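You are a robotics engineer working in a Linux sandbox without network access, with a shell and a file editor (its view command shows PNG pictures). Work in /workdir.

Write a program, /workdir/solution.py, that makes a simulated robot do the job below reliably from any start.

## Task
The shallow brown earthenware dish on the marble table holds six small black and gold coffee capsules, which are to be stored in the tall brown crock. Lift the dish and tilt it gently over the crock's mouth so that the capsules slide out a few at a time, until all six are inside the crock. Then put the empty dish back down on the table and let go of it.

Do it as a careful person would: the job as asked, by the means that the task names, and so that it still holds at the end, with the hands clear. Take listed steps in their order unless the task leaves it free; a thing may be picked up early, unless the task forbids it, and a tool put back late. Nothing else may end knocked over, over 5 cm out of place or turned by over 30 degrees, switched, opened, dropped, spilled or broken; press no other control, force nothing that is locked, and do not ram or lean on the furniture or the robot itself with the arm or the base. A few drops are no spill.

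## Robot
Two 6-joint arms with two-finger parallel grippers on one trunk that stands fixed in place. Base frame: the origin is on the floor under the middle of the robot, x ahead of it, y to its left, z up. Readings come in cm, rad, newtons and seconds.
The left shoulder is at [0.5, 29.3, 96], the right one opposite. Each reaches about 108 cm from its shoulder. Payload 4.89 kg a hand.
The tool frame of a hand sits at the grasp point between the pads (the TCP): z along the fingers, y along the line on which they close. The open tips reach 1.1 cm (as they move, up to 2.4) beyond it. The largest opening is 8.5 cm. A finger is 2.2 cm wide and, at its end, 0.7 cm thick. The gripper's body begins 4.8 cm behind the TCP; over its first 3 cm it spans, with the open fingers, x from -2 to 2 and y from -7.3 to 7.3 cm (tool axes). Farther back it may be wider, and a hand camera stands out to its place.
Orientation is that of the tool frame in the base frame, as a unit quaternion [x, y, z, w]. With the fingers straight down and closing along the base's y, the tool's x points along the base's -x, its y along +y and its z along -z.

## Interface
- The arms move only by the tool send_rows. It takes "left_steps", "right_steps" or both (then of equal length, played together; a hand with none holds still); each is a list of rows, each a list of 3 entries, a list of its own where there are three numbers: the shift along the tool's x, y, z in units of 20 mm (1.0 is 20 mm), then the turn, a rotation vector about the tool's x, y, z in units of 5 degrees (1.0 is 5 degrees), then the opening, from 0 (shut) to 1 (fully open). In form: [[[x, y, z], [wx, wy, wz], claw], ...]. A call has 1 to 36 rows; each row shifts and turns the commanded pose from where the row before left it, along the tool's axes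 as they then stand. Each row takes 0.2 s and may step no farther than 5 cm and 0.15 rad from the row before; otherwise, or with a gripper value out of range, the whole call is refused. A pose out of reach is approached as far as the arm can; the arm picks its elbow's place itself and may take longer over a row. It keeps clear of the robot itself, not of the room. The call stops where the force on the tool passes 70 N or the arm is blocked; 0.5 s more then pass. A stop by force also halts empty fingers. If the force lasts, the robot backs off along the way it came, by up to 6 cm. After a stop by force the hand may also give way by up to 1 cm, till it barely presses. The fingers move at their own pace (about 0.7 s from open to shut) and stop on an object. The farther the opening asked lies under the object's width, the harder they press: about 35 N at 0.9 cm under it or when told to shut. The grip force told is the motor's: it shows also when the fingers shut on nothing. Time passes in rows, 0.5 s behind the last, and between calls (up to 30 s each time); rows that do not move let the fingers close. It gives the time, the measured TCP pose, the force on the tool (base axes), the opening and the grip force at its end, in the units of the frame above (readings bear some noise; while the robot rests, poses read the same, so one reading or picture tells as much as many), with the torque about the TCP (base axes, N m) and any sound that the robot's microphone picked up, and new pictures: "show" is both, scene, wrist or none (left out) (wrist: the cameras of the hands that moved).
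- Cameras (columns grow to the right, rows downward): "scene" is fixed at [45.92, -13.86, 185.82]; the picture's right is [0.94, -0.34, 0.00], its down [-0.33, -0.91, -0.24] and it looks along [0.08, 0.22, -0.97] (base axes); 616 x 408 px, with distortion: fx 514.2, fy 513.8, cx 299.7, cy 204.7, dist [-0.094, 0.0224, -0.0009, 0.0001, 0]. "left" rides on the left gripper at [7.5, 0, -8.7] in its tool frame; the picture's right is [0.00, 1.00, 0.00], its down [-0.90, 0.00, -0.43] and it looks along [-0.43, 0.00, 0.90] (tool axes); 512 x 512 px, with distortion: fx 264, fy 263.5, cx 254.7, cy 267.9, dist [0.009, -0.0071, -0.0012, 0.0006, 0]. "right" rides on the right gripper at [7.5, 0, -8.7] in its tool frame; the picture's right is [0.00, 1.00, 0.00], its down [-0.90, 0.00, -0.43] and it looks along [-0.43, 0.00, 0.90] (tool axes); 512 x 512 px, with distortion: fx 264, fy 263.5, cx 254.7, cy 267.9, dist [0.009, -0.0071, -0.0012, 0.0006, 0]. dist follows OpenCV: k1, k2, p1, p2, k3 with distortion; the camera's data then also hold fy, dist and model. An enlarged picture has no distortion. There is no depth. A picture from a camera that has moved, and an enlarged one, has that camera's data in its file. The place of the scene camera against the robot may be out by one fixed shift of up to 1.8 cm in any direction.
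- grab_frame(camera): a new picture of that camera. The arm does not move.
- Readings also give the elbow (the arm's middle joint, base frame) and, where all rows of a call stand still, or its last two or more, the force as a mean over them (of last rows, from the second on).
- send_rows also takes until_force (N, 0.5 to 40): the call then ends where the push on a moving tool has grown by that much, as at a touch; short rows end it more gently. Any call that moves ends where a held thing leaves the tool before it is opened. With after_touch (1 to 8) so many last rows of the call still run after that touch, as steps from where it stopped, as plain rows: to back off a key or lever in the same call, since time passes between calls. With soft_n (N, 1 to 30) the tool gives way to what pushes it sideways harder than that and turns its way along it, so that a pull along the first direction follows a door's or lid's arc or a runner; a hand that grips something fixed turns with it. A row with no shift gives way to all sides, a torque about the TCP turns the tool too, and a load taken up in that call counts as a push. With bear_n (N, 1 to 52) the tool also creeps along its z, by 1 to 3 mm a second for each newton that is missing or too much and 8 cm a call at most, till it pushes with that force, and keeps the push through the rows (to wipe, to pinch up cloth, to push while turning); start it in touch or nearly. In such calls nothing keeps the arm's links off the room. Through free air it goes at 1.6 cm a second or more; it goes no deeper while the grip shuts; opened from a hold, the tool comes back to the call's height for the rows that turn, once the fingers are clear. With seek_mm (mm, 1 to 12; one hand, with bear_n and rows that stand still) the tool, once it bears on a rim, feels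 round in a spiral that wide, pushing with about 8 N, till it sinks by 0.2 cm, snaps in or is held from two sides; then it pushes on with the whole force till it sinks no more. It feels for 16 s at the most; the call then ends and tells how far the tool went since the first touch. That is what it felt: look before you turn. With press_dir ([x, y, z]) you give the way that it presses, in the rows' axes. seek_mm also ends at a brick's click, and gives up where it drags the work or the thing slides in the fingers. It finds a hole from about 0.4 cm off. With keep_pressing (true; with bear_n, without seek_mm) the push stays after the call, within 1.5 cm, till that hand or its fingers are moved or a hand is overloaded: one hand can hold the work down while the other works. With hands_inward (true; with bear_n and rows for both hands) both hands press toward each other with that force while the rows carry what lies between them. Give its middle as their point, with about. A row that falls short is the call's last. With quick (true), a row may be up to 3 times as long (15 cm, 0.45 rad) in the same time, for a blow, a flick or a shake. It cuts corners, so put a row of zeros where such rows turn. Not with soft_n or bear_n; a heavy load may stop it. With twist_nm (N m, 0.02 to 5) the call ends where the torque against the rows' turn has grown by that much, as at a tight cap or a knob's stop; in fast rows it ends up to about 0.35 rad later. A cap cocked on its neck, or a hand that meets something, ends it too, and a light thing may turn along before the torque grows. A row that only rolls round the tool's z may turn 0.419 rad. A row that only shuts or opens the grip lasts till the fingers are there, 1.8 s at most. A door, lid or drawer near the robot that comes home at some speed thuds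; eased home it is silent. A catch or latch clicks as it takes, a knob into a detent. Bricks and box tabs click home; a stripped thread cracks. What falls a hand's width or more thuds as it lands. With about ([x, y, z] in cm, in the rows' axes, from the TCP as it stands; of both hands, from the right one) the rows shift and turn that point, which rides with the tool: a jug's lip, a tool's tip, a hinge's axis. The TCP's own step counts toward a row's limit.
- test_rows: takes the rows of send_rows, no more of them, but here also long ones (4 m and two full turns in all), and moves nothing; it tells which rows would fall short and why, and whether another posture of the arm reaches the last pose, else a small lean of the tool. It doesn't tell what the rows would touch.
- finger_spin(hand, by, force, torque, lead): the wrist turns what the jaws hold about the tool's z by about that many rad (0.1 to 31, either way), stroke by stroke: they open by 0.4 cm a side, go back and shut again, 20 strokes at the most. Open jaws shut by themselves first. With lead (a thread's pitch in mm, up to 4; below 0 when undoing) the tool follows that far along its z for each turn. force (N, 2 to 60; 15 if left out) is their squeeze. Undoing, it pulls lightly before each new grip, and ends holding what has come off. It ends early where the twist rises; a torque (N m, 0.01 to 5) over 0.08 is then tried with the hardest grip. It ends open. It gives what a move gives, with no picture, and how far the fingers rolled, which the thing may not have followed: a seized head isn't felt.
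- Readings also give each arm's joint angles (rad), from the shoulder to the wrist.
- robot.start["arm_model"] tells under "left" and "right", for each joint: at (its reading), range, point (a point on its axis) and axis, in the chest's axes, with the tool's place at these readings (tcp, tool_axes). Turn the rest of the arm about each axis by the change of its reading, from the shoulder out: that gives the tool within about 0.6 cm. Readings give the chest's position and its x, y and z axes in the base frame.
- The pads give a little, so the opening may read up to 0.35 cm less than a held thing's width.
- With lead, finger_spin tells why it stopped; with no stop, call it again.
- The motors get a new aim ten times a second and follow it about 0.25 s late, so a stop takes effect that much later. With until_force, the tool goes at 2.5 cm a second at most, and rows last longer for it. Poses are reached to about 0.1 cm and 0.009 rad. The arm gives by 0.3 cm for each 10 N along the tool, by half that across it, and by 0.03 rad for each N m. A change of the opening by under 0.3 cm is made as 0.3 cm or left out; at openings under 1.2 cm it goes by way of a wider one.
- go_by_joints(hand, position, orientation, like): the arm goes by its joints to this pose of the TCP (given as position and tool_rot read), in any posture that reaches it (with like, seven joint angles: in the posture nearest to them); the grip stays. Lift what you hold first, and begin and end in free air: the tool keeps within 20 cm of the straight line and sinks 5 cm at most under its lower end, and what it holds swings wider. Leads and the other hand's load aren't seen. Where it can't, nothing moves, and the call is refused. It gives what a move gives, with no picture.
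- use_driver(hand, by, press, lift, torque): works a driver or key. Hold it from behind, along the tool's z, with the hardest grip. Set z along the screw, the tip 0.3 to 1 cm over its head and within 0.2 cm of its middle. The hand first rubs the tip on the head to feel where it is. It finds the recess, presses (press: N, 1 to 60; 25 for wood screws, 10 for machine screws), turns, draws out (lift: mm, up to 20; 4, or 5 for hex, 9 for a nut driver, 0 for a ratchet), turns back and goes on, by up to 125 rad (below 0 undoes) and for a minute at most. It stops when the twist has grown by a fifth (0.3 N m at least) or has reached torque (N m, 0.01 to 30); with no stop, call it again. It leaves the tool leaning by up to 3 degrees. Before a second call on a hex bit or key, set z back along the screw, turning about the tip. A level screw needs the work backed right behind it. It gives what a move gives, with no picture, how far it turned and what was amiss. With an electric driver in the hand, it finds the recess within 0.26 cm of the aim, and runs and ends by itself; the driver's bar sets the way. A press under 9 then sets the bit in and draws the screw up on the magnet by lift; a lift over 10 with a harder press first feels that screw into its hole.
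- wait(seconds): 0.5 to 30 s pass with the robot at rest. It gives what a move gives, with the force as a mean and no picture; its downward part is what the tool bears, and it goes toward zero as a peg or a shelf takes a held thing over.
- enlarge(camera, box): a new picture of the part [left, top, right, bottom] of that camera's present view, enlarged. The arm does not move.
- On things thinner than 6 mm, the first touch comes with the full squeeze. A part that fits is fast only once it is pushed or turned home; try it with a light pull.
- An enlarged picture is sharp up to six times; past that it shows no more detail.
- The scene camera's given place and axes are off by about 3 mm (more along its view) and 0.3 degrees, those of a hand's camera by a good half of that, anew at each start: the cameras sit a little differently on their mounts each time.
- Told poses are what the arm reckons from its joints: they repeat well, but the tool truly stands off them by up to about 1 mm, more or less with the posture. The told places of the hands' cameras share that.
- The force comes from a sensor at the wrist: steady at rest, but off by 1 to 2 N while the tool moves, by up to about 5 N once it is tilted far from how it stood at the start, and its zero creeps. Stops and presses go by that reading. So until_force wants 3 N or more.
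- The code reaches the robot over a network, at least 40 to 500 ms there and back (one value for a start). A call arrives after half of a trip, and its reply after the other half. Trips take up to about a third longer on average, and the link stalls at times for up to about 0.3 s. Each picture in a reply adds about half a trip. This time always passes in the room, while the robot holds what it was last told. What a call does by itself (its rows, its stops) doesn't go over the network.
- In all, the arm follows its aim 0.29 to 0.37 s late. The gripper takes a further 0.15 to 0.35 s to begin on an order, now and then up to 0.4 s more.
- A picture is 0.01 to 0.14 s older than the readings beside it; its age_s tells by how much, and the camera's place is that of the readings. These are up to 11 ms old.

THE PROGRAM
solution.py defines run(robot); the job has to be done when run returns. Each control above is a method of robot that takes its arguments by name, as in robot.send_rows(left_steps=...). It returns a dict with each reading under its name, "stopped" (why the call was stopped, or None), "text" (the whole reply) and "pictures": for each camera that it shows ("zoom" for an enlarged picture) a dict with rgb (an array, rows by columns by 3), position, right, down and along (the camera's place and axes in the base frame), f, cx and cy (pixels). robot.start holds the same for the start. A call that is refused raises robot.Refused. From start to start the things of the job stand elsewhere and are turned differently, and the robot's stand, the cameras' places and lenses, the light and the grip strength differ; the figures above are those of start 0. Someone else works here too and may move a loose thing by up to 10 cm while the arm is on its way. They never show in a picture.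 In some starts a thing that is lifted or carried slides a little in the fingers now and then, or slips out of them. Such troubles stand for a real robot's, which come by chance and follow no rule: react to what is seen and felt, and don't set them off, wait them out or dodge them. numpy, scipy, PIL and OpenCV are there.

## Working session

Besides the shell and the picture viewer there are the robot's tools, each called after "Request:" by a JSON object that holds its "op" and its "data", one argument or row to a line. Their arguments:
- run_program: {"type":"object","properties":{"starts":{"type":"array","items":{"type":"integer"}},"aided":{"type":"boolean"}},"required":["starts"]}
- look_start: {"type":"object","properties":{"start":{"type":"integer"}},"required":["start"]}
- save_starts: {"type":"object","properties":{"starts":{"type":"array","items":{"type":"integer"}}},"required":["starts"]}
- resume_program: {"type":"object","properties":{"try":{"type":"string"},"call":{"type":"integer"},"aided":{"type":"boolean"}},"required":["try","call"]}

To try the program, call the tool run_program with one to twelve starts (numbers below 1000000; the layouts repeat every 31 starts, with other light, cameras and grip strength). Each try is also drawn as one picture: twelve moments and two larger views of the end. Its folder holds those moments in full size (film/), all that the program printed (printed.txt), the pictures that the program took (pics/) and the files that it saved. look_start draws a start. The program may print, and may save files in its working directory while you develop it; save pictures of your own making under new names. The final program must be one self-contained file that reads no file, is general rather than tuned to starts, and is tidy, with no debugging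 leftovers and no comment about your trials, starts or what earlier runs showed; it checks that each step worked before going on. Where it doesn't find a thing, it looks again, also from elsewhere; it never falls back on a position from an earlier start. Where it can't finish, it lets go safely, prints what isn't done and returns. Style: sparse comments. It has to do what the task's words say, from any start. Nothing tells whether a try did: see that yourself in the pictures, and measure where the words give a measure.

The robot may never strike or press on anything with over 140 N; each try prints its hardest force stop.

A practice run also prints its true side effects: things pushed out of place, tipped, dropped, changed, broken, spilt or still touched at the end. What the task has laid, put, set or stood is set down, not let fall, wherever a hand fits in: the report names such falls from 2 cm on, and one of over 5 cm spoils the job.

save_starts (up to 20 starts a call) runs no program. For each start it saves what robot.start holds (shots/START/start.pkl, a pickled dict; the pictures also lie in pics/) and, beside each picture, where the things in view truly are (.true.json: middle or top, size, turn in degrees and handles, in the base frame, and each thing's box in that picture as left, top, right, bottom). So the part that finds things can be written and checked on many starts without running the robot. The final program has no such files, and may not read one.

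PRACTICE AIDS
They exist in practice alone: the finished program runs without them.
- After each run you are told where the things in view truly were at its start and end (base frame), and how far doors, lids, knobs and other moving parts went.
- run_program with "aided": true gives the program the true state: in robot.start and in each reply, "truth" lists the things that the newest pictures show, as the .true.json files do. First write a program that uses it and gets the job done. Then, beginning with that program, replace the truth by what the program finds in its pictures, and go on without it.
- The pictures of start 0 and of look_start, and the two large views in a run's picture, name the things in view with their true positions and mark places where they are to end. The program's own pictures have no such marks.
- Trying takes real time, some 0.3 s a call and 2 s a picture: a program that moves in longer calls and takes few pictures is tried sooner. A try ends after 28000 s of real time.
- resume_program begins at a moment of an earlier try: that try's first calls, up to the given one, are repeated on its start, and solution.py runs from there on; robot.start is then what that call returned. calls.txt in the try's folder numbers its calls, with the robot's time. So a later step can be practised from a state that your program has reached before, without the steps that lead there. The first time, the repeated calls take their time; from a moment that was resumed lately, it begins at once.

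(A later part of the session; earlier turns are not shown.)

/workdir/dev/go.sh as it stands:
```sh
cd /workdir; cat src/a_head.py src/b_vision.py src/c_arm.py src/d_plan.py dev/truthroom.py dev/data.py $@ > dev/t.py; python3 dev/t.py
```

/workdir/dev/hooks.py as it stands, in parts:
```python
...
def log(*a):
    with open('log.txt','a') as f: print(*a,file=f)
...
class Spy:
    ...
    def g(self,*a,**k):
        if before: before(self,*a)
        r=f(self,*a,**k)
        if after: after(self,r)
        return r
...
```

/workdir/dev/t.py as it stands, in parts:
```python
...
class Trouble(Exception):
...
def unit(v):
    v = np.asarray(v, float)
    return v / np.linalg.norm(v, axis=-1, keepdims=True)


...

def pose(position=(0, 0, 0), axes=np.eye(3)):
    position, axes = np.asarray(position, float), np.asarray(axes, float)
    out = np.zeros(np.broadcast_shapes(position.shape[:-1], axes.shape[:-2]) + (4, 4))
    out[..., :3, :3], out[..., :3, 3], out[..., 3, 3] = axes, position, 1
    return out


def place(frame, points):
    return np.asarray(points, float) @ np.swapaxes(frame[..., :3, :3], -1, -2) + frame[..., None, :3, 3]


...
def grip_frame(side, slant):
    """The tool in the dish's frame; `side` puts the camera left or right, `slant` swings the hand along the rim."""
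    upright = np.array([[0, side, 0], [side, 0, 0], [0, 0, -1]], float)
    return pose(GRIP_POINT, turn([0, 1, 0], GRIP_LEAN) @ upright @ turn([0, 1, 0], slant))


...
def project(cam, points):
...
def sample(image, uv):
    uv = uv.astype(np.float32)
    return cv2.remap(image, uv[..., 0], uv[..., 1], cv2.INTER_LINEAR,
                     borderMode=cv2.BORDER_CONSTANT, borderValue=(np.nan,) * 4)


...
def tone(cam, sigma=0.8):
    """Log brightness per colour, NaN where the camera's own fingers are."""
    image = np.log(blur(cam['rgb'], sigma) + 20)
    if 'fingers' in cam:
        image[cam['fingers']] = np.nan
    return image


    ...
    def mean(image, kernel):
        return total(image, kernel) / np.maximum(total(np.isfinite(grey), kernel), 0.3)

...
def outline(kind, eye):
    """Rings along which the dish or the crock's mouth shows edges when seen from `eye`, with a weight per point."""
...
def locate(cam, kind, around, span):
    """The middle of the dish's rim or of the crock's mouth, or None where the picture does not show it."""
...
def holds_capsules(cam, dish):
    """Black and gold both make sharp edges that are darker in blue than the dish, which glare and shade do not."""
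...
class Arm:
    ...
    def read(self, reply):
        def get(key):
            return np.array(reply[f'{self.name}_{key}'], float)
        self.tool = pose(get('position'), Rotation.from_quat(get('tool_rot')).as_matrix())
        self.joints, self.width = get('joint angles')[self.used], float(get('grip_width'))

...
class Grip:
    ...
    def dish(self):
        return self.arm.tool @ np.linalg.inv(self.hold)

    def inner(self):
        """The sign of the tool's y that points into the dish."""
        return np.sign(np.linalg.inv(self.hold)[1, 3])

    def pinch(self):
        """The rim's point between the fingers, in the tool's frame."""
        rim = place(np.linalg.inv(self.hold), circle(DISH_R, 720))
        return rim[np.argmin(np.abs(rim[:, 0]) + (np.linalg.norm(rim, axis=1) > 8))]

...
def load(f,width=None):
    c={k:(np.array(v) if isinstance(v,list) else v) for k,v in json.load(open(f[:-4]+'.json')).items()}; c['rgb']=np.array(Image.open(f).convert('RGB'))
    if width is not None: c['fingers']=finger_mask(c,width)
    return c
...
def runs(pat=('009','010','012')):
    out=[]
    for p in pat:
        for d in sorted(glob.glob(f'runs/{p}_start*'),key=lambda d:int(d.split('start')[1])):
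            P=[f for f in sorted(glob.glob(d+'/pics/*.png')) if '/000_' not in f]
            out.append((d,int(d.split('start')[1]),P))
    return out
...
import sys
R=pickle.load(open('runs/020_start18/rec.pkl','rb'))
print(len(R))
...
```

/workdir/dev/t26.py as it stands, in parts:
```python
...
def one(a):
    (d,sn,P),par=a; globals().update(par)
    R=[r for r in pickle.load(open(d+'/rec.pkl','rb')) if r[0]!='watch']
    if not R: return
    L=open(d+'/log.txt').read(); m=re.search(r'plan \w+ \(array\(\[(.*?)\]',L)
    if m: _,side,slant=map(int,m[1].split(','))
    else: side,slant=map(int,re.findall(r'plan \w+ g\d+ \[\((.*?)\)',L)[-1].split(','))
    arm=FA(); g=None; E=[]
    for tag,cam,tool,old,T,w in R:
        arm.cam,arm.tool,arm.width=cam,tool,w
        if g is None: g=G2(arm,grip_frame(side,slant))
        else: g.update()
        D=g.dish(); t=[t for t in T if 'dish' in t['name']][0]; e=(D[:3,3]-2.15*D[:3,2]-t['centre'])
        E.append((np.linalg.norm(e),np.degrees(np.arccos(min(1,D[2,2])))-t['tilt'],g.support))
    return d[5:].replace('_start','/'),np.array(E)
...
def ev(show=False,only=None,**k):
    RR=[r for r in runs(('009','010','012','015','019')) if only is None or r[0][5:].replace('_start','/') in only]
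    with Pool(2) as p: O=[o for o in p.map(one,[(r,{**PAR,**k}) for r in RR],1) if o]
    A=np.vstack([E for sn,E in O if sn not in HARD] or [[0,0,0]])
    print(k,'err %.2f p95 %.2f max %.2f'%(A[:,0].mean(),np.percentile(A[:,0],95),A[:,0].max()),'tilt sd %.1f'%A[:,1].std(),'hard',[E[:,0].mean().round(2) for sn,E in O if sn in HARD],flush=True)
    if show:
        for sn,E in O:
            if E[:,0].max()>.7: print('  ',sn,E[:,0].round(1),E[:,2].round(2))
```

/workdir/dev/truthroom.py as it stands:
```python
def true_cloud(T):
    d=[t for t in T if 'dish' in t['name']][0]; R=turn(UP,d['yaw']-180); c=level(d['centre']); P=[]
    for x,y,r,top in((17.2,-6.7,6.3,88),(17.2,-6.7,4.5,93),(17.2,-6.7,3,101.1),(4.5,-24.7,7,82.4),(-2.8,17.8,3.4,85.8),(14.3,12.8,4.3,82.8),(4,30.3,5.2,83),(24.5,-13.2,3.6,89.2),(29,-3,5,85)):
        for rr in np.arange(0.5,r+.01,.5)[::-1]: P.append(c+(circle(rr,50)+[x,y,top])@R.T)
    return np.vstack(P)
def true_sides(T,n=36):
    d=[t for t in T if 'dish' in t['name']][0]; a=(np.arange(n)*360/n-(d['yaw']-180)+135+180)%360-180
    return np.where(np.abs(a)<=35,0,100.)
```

View /workdir/dev/a.png

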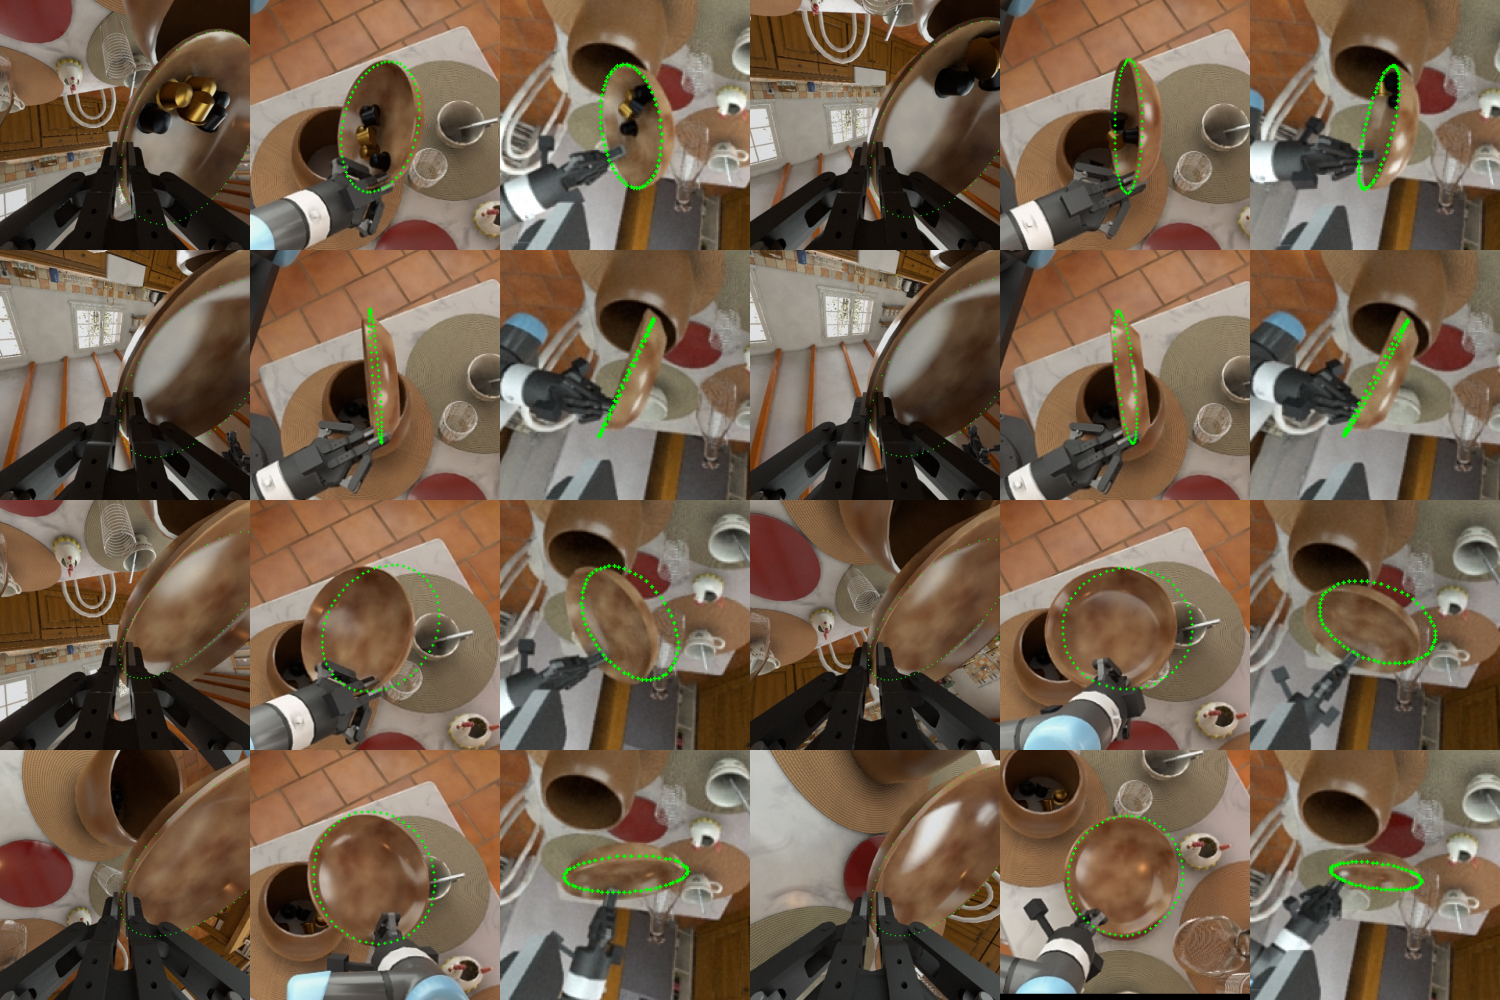

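```bash
cd /workdir; cat > dev/t29.py <<'EOF'
from multiprocessing import Pool
cv2.setNumThreads(1)
def fit2(cams, kind, frame, spread, joint=np.eye(4), shares=None):
    rng = np.random.default_rng(0)
    spread, rest = np.asarray(spread, float), np.linalg.inv(joint) @ frame
    def moved(x):
        return joint @ pose(x[..., :3], Rotation.from_rotvec(x[..., 3:], degrees=True).as_matrix()) @ rest
    def support(frames, cam, gx, gy, rings, weights):
        uv = project(cam, place(frames, rings.reshape(-1, 3))).reshape(len(frames), *rings.shape[:2], 2)
        t = unit(np.roll(uv, -1, 2) - np.roll(uv, 1, 2) + 1e-9)[:, weights > 0]
        uv = uv[:, weights > 0]
        dx, dy = sample(gx, uv), sample(gy, uv)
        across, along = dx * t[..., 1:] - dy * t[..., :1], dx * t[..., :1] + dy * t[..., 1:]
        edge = np.maximum(np.linalg.norm(across, axis=-1) - np.linalg.norm(along, axis=-1), 0)
        return np.nan_to_num(edge / (edge + 0.05), nan=0.2) @ weights[weights > 0]
    def total(x):
        F=moved(x)
        return sum(s*support(F,c,*g,*o) for s,c,g,o in zip(shares,cams,G,O))/sum(shares)
    x, cloud = np.zeros(6), rng.normal(size=(1500, 6)) * spread
    for sigma in (2.5, 1.5, 0.9):
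        G=[np.gradient(tone(cam, max(sigma,cam.get('sig',0))) * max(sigma,cam.get('sig',0)), axis=(1, 0)) for cam in cams]
        for _ in range(4):
            O=[outline(kind, place(np.linalg.inv(moved(x)), [cam['position']])[0]) for cam in cams]
            score = total(cloud) - PRIOR * ((cloud / (spread + 1e-9)) ** 2).sum(1)
            elite = cloud[np.argsort(-score)[:30]]
            x = elite[:8].mean(0)
            step = (elite[rng.integers(30, size=300)] - elite[rng.integers(30, size=300)]) * 0.5
            cloud = elite[rng.integers(30, size=300)] + step + rng.normal(size=(300, 6)) * spread * 0.02 * sigma
            cloud[:30] = elite
    return (moved(x), *total(np.stack([x, 0 * x])))
PAR=dict(NARROW=[0,0.03,0.0,2.5,2,1.5],GROW=[0,0.2,2.5,15,8,5],FIRST=[0,0.15,0.2,3,3,4],WIDES=[[0,0.1,0.8,10,6,4]],DROP=0.8,GAIN=0.01,WGAIN=0.01,SH=(1,0,0),SIG=(0,0),PRIOR=0.004)
class FA:
    pass
class G2(Grip):
    def __init__(self, arm, planned):
        self.arm, self.hold, self.width, self.support = arm, planned, arm.width, 0
        self.refit(self.inner() * (arm.width / 2 - 0.35) - self.pinch()[1], FIRST, 0)
    def refit(self, shift, spread, least_gain):
        cams, tool = self.arm.cams, self.arm.tool @ pose([0, shift, 0])
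        sh=[s for s in SH if s]; cams=[c for c,s in zip(cams,SH) if s]
        old, joint = tool @ np.linalg.inv(self.hold), tool @ pose(self.pinch())
        new, support, before = fit2(cams, 'dish', old, spread, joint, sh)
        if support < DROP * self.support:
            for W in WIDES:
                wider = fit2(cams, 'dish', old, np.maximum(W,spread), joint, sh)
                if wider[1] > support + WGAIN: new, support = wider[:2]
        self.hold = np.linalg.inv(new if support >= before + least_gain else old) @ self.arm.tool
        self.width, self.support = self.arm.width, support
    def update(self):
        change = self.arm.width - self.width
        self.refit(self.inner() * change / 2, np.clip(abs(change) - 0.06, 0, 0.4) * np.array(GROW) + NARROW, GAIN)
def one(a):
    (d,sn,P),par=a; globals().update(par)
    R=[r for r in pickle.load(open(d+'/rec.pkl','rb')) if r[0]!='watch']
    L=open(d+'/log.txt').read()
    side,slant=map(int,re.findall(r'plan \w+ g\d+ \[\((.*?)\)',L)[-1].split(','))
    arm=FA(); g=None; E=[]; mouth=R[-1][1]['mouth']
    seen=locate(R[0][1]['scene'],'crock',mouth,5); off=0 if seen is None else mouth-seen
    last=-9
    for tag,cam,tool,old,T,w in R:
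        sc=dict(cam['scene'],sig=SIG[0]); sc['position']=np.array(sc['position'])+off
        arm.cams,arm.tool,arm.width=[cam,sc,dict(cam['idle'],sig=SIG[1])],tool,w
        if g is None or (sn==24 and len(E)==NRE): g=G2(arm,grip_frame(side,slant))
        else: g.update()
        D=g.dish(); t=[t for t in T if 'dish' in t['name']][0]; e=(D[:3,3]-2.15*D[:3,2]-t['centre'])
        E.append((np.linalg.norm(e),np.degrees(np.arccos(min(1,D[2,2])))-t['tilt'],g.support))
    return d[5:].replace('_start','/'),np.array(E)
L=[l for l in open('runs/020_start24/log.txt') if ' track ' in l or ' shut ' in l]; NRE=[i for i,l in enumerate(L) if ' shut ' in l][1]-1
def ev(show=False,which=('020',),**k):
    t0=time.time()
    with Pool(2) as p: O=[o for o in p.map(one,[(r,{**PAR,**k}) for r in runs(which)],1) if o]
    A=np.vstack([E for sn,E in O])
    print(k,'err %.2f p95 %.2f max %.2f'%(A[:,0].mean(),np.percentile(A[:,0],95),A[:,0].max()),'tilt sd %.1f'%A[:,1].std(),[E[:,0].mean().round(2) for sn,E in O],'%.0fs'%(time.time()-t0),flush=True)
    if show:
        for sn,E in O:
            if E[:,0].max()>.7: print('  ',sn,E[:,0].round(1),E[:,2].round(2))
EOF
cat > dev/t30.py <<'EOF'
ev(True)
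ev(True,SH=(1,0,.5))
ev(True,SH=(1,.5,0),SIG=(1.5,0))
ev(True,SH=(1,.5,.5),SIG=(1.5,0))
ev(True,SH=(1,1,1),SIG=(1.5,0))
EOF
sh dev/go.sh dev/t29.py dev/t30.py; nproc
```

```text
{} err 0.53 p95 2.24 max 2.71 tilt sd 4.6 [0.6, 0.17, 0.39, 1.35, 0.35, 0.21] 14s
   020/3 [0.4 0.4 0.4 0.4 0.4 0.4 0.3 0.4 0.3 0.3 0.4 0.5 0.4 0.2 0.6 0.7 0.8 1.  1.1 1.1 0.9 0.9 0.8 0.8 0.8 0.8] [0.48 0.45 0.44 0.47 0.49 0.49 0.45 0.44 0.47 0.46 0.46 0.46 0.45 0.52 0.55 0.45 0.44 0.42 0.39 0.39 0.48 0.5  0.44 0.48 0.5  0.51]
   020/18 [0.2 0.1 0.3 0.5 0.5 0.5 0.5 0.5 0.6 0.5 0.7 0.6 0.6 0.6 1.9 2.5 2.4 2.5 2.5 2.3 2.7 2.3 1.9 2.2 1.8 2.6 2. ] [0.45 0.45 0.51 0.44 0.43 0.46 0.45 0.47 0.5  0.47 0.38 0.32 0.32 0.32 0.27 0.28 0.3  0.3  0.29 0.3  0.26 0.24 0.27 0.28 0.29 0.28 0.3 ]
{'SH': (1, 0, 0.5)} err 0.54 p95 1.88 max 2.90 tilt sd 4.5 [0.66, 0.21, 0.39, 1.31, 0.36, 0.21] 27s
   020/3 [0.3 0.4 0.4 0.4 0.4 0.4 0.3 0.3 0.3 0.3 0.4 0.5 0.3 0.3 0.5 0.7 0.7 0.8 0.6 0.6 1.4 1.7 1.7 1.4 1.3 1. ] [0.44 0.42 0.46 0.49 0.5  0.5  0.4  0.4  0.45 0.44 0.43 0.43 0.44 0.45 0.49 0.4  0.39 0.38 0.37 0.37 0.33 0.36 0.33 0.28 0.29 0.29]
   020/18 [0.2 0.2 0.5 0.7 0.7 0.7 0.6 0.7 0.7 0.7 0.7 0.7 0.6 1.2 1.6 1.5 1.8 2.  2.  2.  2.6 2.9 1.9 1.4 1.3 2.6 2.8] [0.43 0.47 0.51 0.49 0.43 0.45 0.44 0.43 0.45 0.43 0.36 0.33 0.3  0.32 0.29 0.3  0.28 0.27 0.26 0.26 0.26 0.25 0.27 0.28 0.32 0.28 0.23]
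{'SH': (1, 0.5, 0), 'SIG': (1.5, 0)} err 0.46 p95 1.55 max 2.45 tilt sd 5.4 [0.38, 0.15, 0.36, 1.17, 0.35, 0.22] 25s
   020/3 [0.3 0.3 0.4 0.4 0.4 0.3 0.3 0.4 0.3 0.3 0.3 0.5 0.4 0.1 0.1 0.4 0.4 0.7 0.7 0.7 0.3 0.3 0.3 0.4 0.4 0.4] [0.53 0.43 0.43 0.51 0.49 0.5  0.55 0.51 0.49 0.47 0.48 0.5  0.47 0.51 0.47 0.44 0.43 0.42 0.4  0.4  0.51 0.52 0.39 0.55 0.53 0.55]
   020/18 [0.2 0.3 0.5 0.7 0.7 0.7 0.7 0.7 0.7 0.7 0.8 1.1 1.5 1.6 1.9 1.5 1.6 1.6 1.6 1.6 1.3 1.2 1.4 1.5 1.3 2.5 2. ] [0.51 0.49 0.52 0.45 0.44 0.51 0.5  0.52 0.5  0.5  0.44 0.36 0.34 0.34 0.29 0.3  0.3  0.3  0.29 0.3  0.25 0.31 0.31 0.32 0.37 0.34 0.36]
{'SH': (1, 0.5, 0.5), 'SIG': (1.5, 0)} err 0.46 p95 1.65 max 2.49 tilt sd 2.9 [0.48, 0.17, 0.35, 1.11, 0.32, 0.22] 38s
   020/3 [0.3 0.3 0.3 0.3 0.3 0.3 0.3 0.4 0.3 0.3 0.3 0.4 0.3 0.2 0.3 0.5 0.5 0.6 0.8 0.6 1.1 1.  0.7 0.7 0.7 0.8] [0.49 0.41 0.45 0.5  0.49 0.51 0.48 0.46 0.47 0.45 0.46 0.47 0.44 0.48 0.47 0.44 0.41 0.41 0.39 0.39 0.42 0.44 0.38 0.49 0.46 0.46]
   020/18 [0.2 0.3 0.5 0.6 0.7 0.6 0.7 0.6 0.6 0.6 0.7 0.8 0.6 0.8 1.7 1.9 1.8 1.7 1.9 1.9 1.7 1.4 1.3 1.  1.1 2.5 1.6] [0.47 0.49 0.53 0.49 0.45 0.49 0.49 0.49 0.47 0.46 0.42 0.36 0.33 0.31 0.32 0.31 0.29 0.28 0.28 0.28 0.28 0.33 0.37 0.35 0.35 0.31 0.34]
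{'SH': (1, 1, 1), 'SIG': (1.5, 0)} err 0.42 p95 1.25 max 1.76 tilt sd 2.7 [0.44, 0.18, 0.37, 0.97, 0.3, 0.19] 41s
   020/3 [0.2 0.3 0.5 0.3 0.3 0.3 0.2 0.2 0.3 0.3 0.3 0.3 0.2 0.1 0.2 0.4 0.4 0.6 0.5 0.5 1.1 0.9 0.6 0.8 0.8 0.9] [0.49 0.41 0.46 0.51 0.49 0.51 0.5  0.47 0.47 0.44 0.46 0.48 0.45 0.46 0.45 0.44 0.41 0.41 0.41 0.41 0.44 0.48 0.37 0.47 0.44 0.45]
   020/18 [0.2 0.2 0.5 0.7 0.7 0.6 0.7 0.7 0.7 0.7 0.8 0.8 0.7 0.7 1.2 1.3 1.8 1.7 1.7 1.7 1.7 0.8 0.8 1.  1.  1.4 1.4] [0.47 0.5  0.54 0.51 0.45 0.5  0.5  0.5  0.46 0.45 0.43 0.37 0.33 0.32 0.35 0.32 0.3  0.29 0.28 0.28 0.29 0.37 0.47 0.38 0.39 0.35 0.38]
2
```

```bash
cd /workdir; cat > dev/t30.py <<'EOF'
ev(True,SH=(1,1,1),SIG=(1.5,0),WIDES=[],NARROW=[0,.1,.3,4,6,4])
ev(True,SH=(1,1,1),SIG=(1.5,0),WIDES=[],NARROW=[0,.1,.5,5,10,5],GROW=[0]*6)
ev(True,SH=(1,1,0),SIG=(1.5,0),WIDES=[],NARROW=[0,.1,.3,4,6,4])
ev(True,SH=(1,0,1),SIG=(1.5,0),WIDES=[],NARROW=[0,.1,.3,4,6,4])
ev(True,SH=(1,1,1),SIG=(1.5,0),WIDES=[[0,.1,.8,8,12,6]],DROP=.95,NARROW=[0,.05,.15,3,3,2.5])
ev(True,SH=(1,1,1),SIG=(0,0),WIDES=[[0,.1,.8,8,12,6]],DROP=.95,NARROW=[0,.05,.15,3,3,2.5])
EOF
sh dev/go.sh dev/t29.py dev/t30.py
```

```text
{'SH': (1, 1, 1), 'SIG': (1.5, 0), 'WIDES': [], 'NARROW': [0, 0.1, 0.3, 4, 6, 4]} err 0.32 p95 0.64 max 1.24 tilt sd 0.7 [0.43, 0.21, 0.42, 0.35, 0.29, 0.21] 41s
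   020/3 [0.2 0.3 0.5 0.3 0.4 0.3 0.2 0.4 0.3 0.3 0.3 0.3 0.3 0.3 0.3 0.4 0.3 0.4 0.4 0.4 1.2 0.8 0.7 0.7 0.5 0.5] [0.49 0.42 0.49 0.53 0.5  0.52 0.5  0.47 0.48 0.45 0.46 0.48 0.45 0.47 0.45 0.45 0.43 0.41 0.41 0.42 0.44 0.5  0.36 0.5  0.47 0.48]
   020/14 [0.2 0.3 0.4 0.2 0.3 0.3 0.3 0.3 0.4 0.4 0.4 0.5 0.5 0.6 0.8 0.8 0.8 0.6 0.4 0.3 0.2 0.2 0.3] [0.48 0.56 0.55 0.61 0.62 0.59 0.54 0.52 0.54 0.49 0.45 0.44 0.44 0.42 0.41 0.36 0.36 0.43 0.54 0.59 0.55 0.55 0.47]
   020/18 [0.2 0.2 0.5 0.5 0.4 0.2 0.1 0.4 0.3 0.4 0.4 0.6 0.3 0.3 0.3 0.2 0.2 0.2 0.4 0.4 0.1 0.2 0.3 0.8 0.3 0.5 0.5] [0.47 0.5  0.54 0.51 0.48 0.53 0.55 0.56 0.52 0.53 0.5  0.46 0.43 0.42 0.43 0.43 0.38 0.37 0.36 0.36 0.46 0.5  0.52 0.45 0.44 0.46 0.45]
{'SH': (1, 1, 1), 'SIG': (1.5, 0), 'WIDES': [], 'NARROW': [0, 0.1, 0.5, 5, 10, 5], 'GROW': [0, 0, 0, 0, 0, 0]} err 0.33 p95 0.63 max 1.18 tilt sd 0.9 [0.42, 0.21, 0.44, 0.39, 0.31, 0.21] 40s
   020/3 [0.2 0.3 0.5 0.4 0.5 0.3 0.2 0.4 0.3 0.4 1.2 0.4 0.3 0.3 0.3 0.4 0.3 0.4 0.4 0.4 0.7 0.5 0.6 0.5 0.4 0.4] [0.49 0.43 0.49 0.53 0.5  0.52 0.5  0.47 0.48 0.46 0.47 0.48 0.45 0.47 0.45 0.45 0.43 0.41 0.41 0.42 0.43 0.52 0.36 0.52 0.47 0.48]
   020/14 [0.2 0.6 0.7 0.2 0.3 0.3 0.3 0.3 0.4 0.4 0.4 0.5 0.5 0.6 0.8 0.8 0.8 0.5 0.4 0.3 0.2 0.2 0.3] [0.48 0.57 0.54 0.61 0.62 0.59 0.54 0.52 0.54 0.49 0.45 0.44 0.44 0.42 0.41 0.36 0.36 0.43 0.54 0.59 0.55 0.55 0.46]
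   020/18 [0.2 0.2 0.4 0.5 0.4 0.3 0.3 0.4 0.4 0.4 0.4 0.5 0.5 0.3 0.3 0.2 0.2 0.3 0.3 0.5 0.2 0.2 0.4 0.5 1.  0.6 0.4] [0.47 0.48 0.54 0.52 0.52 0.55 0.55 0.57 0.52 0.53 0.5  0.45 0.43 0.42 0.43 0.43 0.38 0.37 0.35 0.36 0.47 0.5  0.51 0.44 0.39 0.46 0.45]
{'SH': (1, 1, 0), 'SIG': (1.5, 0), 'WIDES': [], 'NARROW': [0, 0.1, 0.3, 4, 6, 4]} err 0.34 p95 0.76 max 1.27 tilt sd 0.8 [0.34, 0.16, 0.43, 0.58, 0.3, 0.21] 24s
   020/14 [0.3 0.2 0.3 0.2 0.3 0.3 0.4 0.3 0.4 0.4 0.4 0.6 0.6 0.6 0.9 0.8 0.8 0.6 0.4 0.3 0.3 0.2 0.3] [0.57 0.55 0.53 0.62 0.61 0.62 0.59 0.59 0.59 0.53 0.57 0.57 0.53 0.51 0.52 0.41 0.42 0.57 0.59 0.63 0.54 0.54 0.48]
   020/18 [0.2 0.3 0.4 0.5 0.4 0.4 0.4 0.5 0.5 0.5 0.5 0.6 0.6 0.5 0.4 0.5 0.9 1.  1.3 1.3 0.6 0.6 0.6 0.9 0.5 0.6 0.4] [0.53 0.5  0.54 0.54 0.56 0.58 0.59 0.6  0.55 0.55 0.5  0.49 0.45 0.43 0.43 0.4  0.38 0.38 0.38 0.38 0.45 0.5  0.51 0.47 0.51 0.51 0.53]
{'SH': (1, 0, 1), 'SIG': (1.5, 0), 'WIDES': [], 'NARROW': [0, 0.1, 0.3, 4, 6, 4]} err 0.40 p95 0.74 max 4.04 tilt sd 2.1 [0.45, 0.25, 0.54, 0.58, 0.33, 0.23] 28s
   020/3 [0.3 0.4 0.5 0.5 0.5 0.4 0.3 0.4 0.4 0.4 0.4 0.5 0.4 0.5 0.5 0.6 0.5 0.6 0.5 0.5 1.1 0.4 0.3 0.3 0.3 0.3] [0.42 0.41 0.47 0.5  0.51 0.51 0.38 0.38 0.44 0.43 0.43 0.44 0.43 0.47 0.47 0.45 0.42 0.41 0.42 0.42 0.38 0.51 0.39 0.4  0.36 0.36]
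   020/14 [0.3 0.2 0.2 0.2 0.4 0.4 0.7 0.7 0.6 0.6 0.6 0.7 0.7 0.8 0.8 0.7 0.7 0.8 0.7 0.5 0.3 0.3 0.4] [0.41 0.55 0.54 0.53 0.56 0.53 0.52 0.48 0.5  0.45 0.37 0.36 0.39 0.38 0.37 0.39 0.36 0.36 0.47 0.53 0.54 0.53 0.42]
   020/18 [0.2 0.4 0.4 0.6 0.4 0.1 0.1 0.2 0.2 0.2 0.3 0.5 0.5 0.4 0.6 0.3 0.3 0.2 0.4 0.4 0.2 0.2 0.1 0.3 0.8 3.5 4. ] [0.41 0.49 0.53 0.53 0.47 0.52 0.52 0.55 0.57 0.58 0.54 0.5  0.47 0.48 0.44 0.46 0.45 0.43 0.41 0.41 0.51 0.49 0.5  0.39 0.32 0.31 0.32]
{'SH': (1, 1, 1), 'SIG': (1.5, 0), 'WIDES': [[0, 0.1, 0.8, 8, 12, 6]], 'DROP': 0.95, 'NARROW': [0, 0.05, 0.15, 3, 3, 2.5]} err 0.31 p95 0.54 max 1.32 tilt sd 0.8 [0.45, 0.23, 0.31, 0.38, 0.29, 0.21] 51s
   020/3 [0.2 0.3 0.5 0.2 0.3 0.3 0.2 0.4 0.3 0.4 0.3 0.5 0.3 0.3 0.3 0.4 0.3 0.4 0.4 0.4 1.3 0.9 0.7 0.7 0.7 0.7] [0.49 0.42 0.48 0.52 0.5  0.52 0.5  0.47 0.48 0.45 0.47 0.48 0.45 0.47 0.45 0.44 0.42 0.41 0.41 0.41 0.44 0.49 0.36 0.5  0.46 0.47]
{'SH': (1, 1, 1), 'SIG': (0, 0), 'WIDES': [[0, 0.1, 0.8, 8, 12, 6]], 'DROP': 0.95, 'NARROW': [0, 0.05, 0.15, 3, 3, 2.5]} err 0.31 p95 0.54 max 1.21 tilt sd 0.8 [0.43, 0.23, 0.36, 0.37, 0.28, 0.18] 49s
   020/3 [0.2 0.4 0.5 0.3 0.4 0.3 0.3 0.4 0.3 0.3 0.3 0.4 0.3 0.2 0.2 0.4 0.4 0.5 0.5 0.5 1.2 0.7 0.7 0.7 0.4 0.4] [0.47 0.42 0.49 0.51 0.49 0.5  0.48 0.46 0.46 0.45 0.45 0.47 0.43 0.46 0.45 0.43 0.41 0.4  0.4  0.4  0.41 0.49 0.35 0.47 0.46 0.46]
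   020/18 [0.2 0.3 0.5 0.5 0.4 0.2 0.2 0.3 0.2 0.2 0.4 0.6 0.4 0.4 0.4 0.3 0.3 0.4 0.3 0.3 0.3 0.3 0.3 0.8 0.6 0.5 0.5] [0.46 0.5  0.53 0.5  0.47 0.49 0.53 0.53 0.51 0.51 0.48 0.45 0.42 0.4  0.4  0.4  0.37 0.35 0.34 0.35 0.41 0.46 0.49 0.44 0.41 0.44 0.44]
```

```bash
cd /workdir; cat > dev/t31.py <<'EOF'
for d,sn,P in runs(('009','010','012','015','019','020')):
    if not os.path.exists(d+'/rec.pkl'): continue
    R=[r for r in pickle.load(open(d+'/rec.pkl','rb')) if r[0]!='watch']
    s=''; top=0
    for tag,cam,tool,hold,T,w in R:
        if hold is None: continue
        D=tool@np.linalg.inv(hold); tilt=np.degrees(np.arccos(min(1,D[2,2])))
        if tilt<58 or tilt<top-5: continue
        top=max(top,tilt)
        C=[place(np.linalg.inv(D),[t['centre']])[0] for t in T if 'capsule' in t['name']]
        n=sum(np.hypot(*c[:2])<11.5 and -5<c[2]<3 for c in C)
        h=holds_capsules(cam,D)
        s+=' %d:%d%s'%(tilt,n,'' if h==(n>0) else '(SAYS %s)'%h)
    print(d[5:],s)
EOF
sh dev/go.sh dev/t31.py
```

```text
009_start0  61:6 68:6 76:3 82:0 89:0 97:0 104:0
009_start3  60:5 68:5 76:5 82:0 90:0 96:0 104:0
010_start1  61:6 69:6 76:5 82:0 89:0 96:0 105:0
010_start2 
010_start4  62:6 68:5 76:5 82:5 89:0 96:0 104:0
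010_start5  61:5 69:2 75:0 82:0 90:0 96:0 105:0
010_start6  61:5 69:5 76:5 82:4 89:0 96:0 104:0
010_start7  61:5 68:5 75:5 83:0 90:0 97:0 105:0
010_start8  61:6 66:2 75:1 83:1 90:0 96:0 105:0
010_start9  62:6 68:6 76:6 82:0 89:0 97:0 104:0
010_start10  61:6 69:6 76:6 84:0 88:0 97:0 105:0
010_start11  62:5 69:5 76:2 82:0 89:0 97:0 104:0
012_start14  60:6 69:5 76:5 82:0 89:0 96:0 104:0
012_start15  61:5 68:5 75:4 83:0 89:0 97:0 105:0
012_start17  61:6 69:4 75:4 83:4 89:0 97:0 104:0
012_start18  61:6 70:6 75:6 83:6 90:6 94:0 98:0
012_start19  62:6 68:1 76:1 83:0 89:0 96:0 104:0
012_start20  62:6 68:6 75:6 83:6 89:0 97:0 104:0
012_start21  61:5 69:5 75:5 83:0 90:0 97:0 105:0
012_start22  61:6 69:3 75:3 83:3 90:0 97:0 104:0
012_start23  61:4 69:4 76:4 82:4 90:0 97:0 104:0
012_start24  61:6 67:6 75:0 82:0 90:0 96:0 105:0
012_start26  61:4 68:4 75:4 83:4 90:0 96:0 104:0
012_start27  61:6 68:6 71:3 82:0 90:0 96:0 104:0
015_start10  61:6 68:3 76:3 83:0 89:0 97:0 104:0 104:0
015_start13  61:6 68:6 75:2 83:0 90:0 97:0 104:0 104:0
015_start29  61:6 69:6 75:6 83:6 90:0 96:0 104:0 104:0
019_start3  61:5 67:2 73:2 82:0 90:0 96:0 105:0 105:0
019_start18  59:5 62:5 79:4 82:2 82:0 85:0 90:0 92:0 95:0 106:0 106:0
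019_start24  61:5 67:5 76:4 82:1(SAYS False) 89:0 96:0 104:0 104:0
019_start44  61:5 68:5 75:5 82:5 89:0 95:0 95:0 100:0 104:0 104:0
020_start3  61:5 68:5 75:0(SAYS True) 82:0 82:0 85:0 82:0 82:0
020_start10  61:6 69:5 75:5 82:0 89:0 97:0 105:0 105:0
020_start14  61:5 66:5 75:5 83:3 89:0 97:0 105:0 105:0
020_start18  60:6 59:6 70:6 82:3 89:3 91:0 96:0 101:0 101:0 102:0 102:0
020_start24  61:6 68:4 76:4(SAYS False) 82:4(SAYS False) 86:0 96:0 105:0 105:0
020_start44  62:6 68:5 76:5 83:5 90:0 97:0 104:0 104:0
```

```bash
cd /workdir; cat > dev/t30.py <<'EOF'
B=dict(SH=(1,1,1),WIDES=[])
ev(True,**B,NARROW=[0,.1,.3,4,6,4])
ev(False,**B,NARROW=[0,.1,.3,4,6,4],GAIN=0)
ev(False,**B,NARROW=[0,.1,.3,4,6,4],GAIN=0.02)
ev(False,**B,NARROW=[0,.1,.3,4,6,4],PRIOR=0.008)
ev(False,**B,NARROW=[0,.07,.2,3,6,3])
ev(False,**B,NARROW=[0,.07,.2,3,6,3],GAIN=0)
ev(False,SH=(1.5,1,1),WIDES=[],NARROW=[0,.1,.3,4,6,4])
ev(False,SH=(1,1,.7),WIDES=[],NARROW=[0,.1,.3,4,6,4])
EOF
sh dev/go.sh dev/t29.py dev/t30.py
```

```text
{'SH': (1, 1, 1), 'WIDES': [], 'NARROW': [0, 0.1, 0.3, 4, 6, 4]} err 0.31 p95 0.57 max 1.18 tilt sd 0.7 [0.42, 0.16, 0.4, 0.35, 0.29, 0.22] 36s
   020/3 [0.2 0.4 0.5 0.3 0.4 0.3 0.3 0.4 0.3 0.3 0.3 0.3 0.2 0.1 0.2 0.4 0.3 0.5 0.4 0.4 1.2 0.7 0.7 0.7 0.5 0.5] [0.47 0.42 0.49 0.51 0.49 0.5  0.48 0.46 0.46 0.46 0.45 0.47 0.43 0.46 0.44 0.44 0.42 0.41 0.4  0.41 0.42 0.49 0.35 0.48 0.45 0.46]
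   020/14 [0.2 0.4 0.4 0.2 0.3 0.3 0.3 0.3 0.4 0.4 0.4 0.4 0.4 0.6 0.7 0.7 0.7 0.5 0.4 0.3 0.2 0.2 0.3] [0.44 0.54 0.54 0.6  0.61 0.58 0.55 0.52 0.53 0.49 0.45 0.42 0.42 0.42 0.41 0.35 0.35 0.42 0.54 0.58 0.54 0.53 0.45]
{'SH': (1, 1, 1), 'WIDES': [], 'NARROW': [0, 0.1, 0.3, 4, 6, 4], 'GAIN': 0} err 0.32 p95 0.65 max 1.98 tilt sd 1.0 [0.41, 0.15, 0.4, 0.44, 0.3, 0.2] 36s
{'SH': (1, 1, 1), 'WIDES': [], 'NARROW': [0, 0.1, 0.3, 4, 6, 4], 'GAIN': 0.02} err 0.32 p95 0.65 max 1.96 tilt sd 1.1 [0.42, 0.16, 0.38, 0.45, 0.29, 0.19] 39s
{'SH': (1, 1, 1), 'WIDES': [], 'NARROW': [0, 0.1, 0.3, 4, 6, 4], 'PRIOR': 0.008} err 0.29 p95 0.55 max 1.93 tilt sd 1.1 [0.37, 0.15, 0.37, 0.43, 0.23, 0.17] 35s
{'SH': (1, 1, 1), 'WIDES': [], 'NARROW': [0, 0.07, 0.2, 3, 6, 3]} err 0.31 p95 0.73 max 1.97 tilt sd 1.0 [0.46, 0.15, 0.37, 0.42, 0.28, 0.17] 40s
{'SH': (1, 1, 1), 'WIDES': [], 'NARROW': [0, 0.07, 0.2, 3, 6, 3], 'GAIN': 0} err 0.34 p95 0.80 max 2.28 tilt sd 1.3 [0.45, 0.15, 0.39, 0.53, 0.29, 0.17] 36s
{'SH': (1.5, 1, 1), 'WIDES': [], 'NARROW': [0, 0.1, 0.3, 4, 6, 4]} err 0.29 p95 0.51 max 0.72 tilt sd 0.7 [0.38, 0.15, 0.4, 0.31, 0.29, 0.18] 37s
{'SH': (1, 1, 0.7), 'WIDES': [], 'NARROW': [0, 0.1, 0.3, 4, 6, 4]} err 0.29 p95 0.54 max 0.74 tilt sd 0.7 [0.34, 0.19, 0.39, 0.36, 0.28, 0.18] 33s
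```

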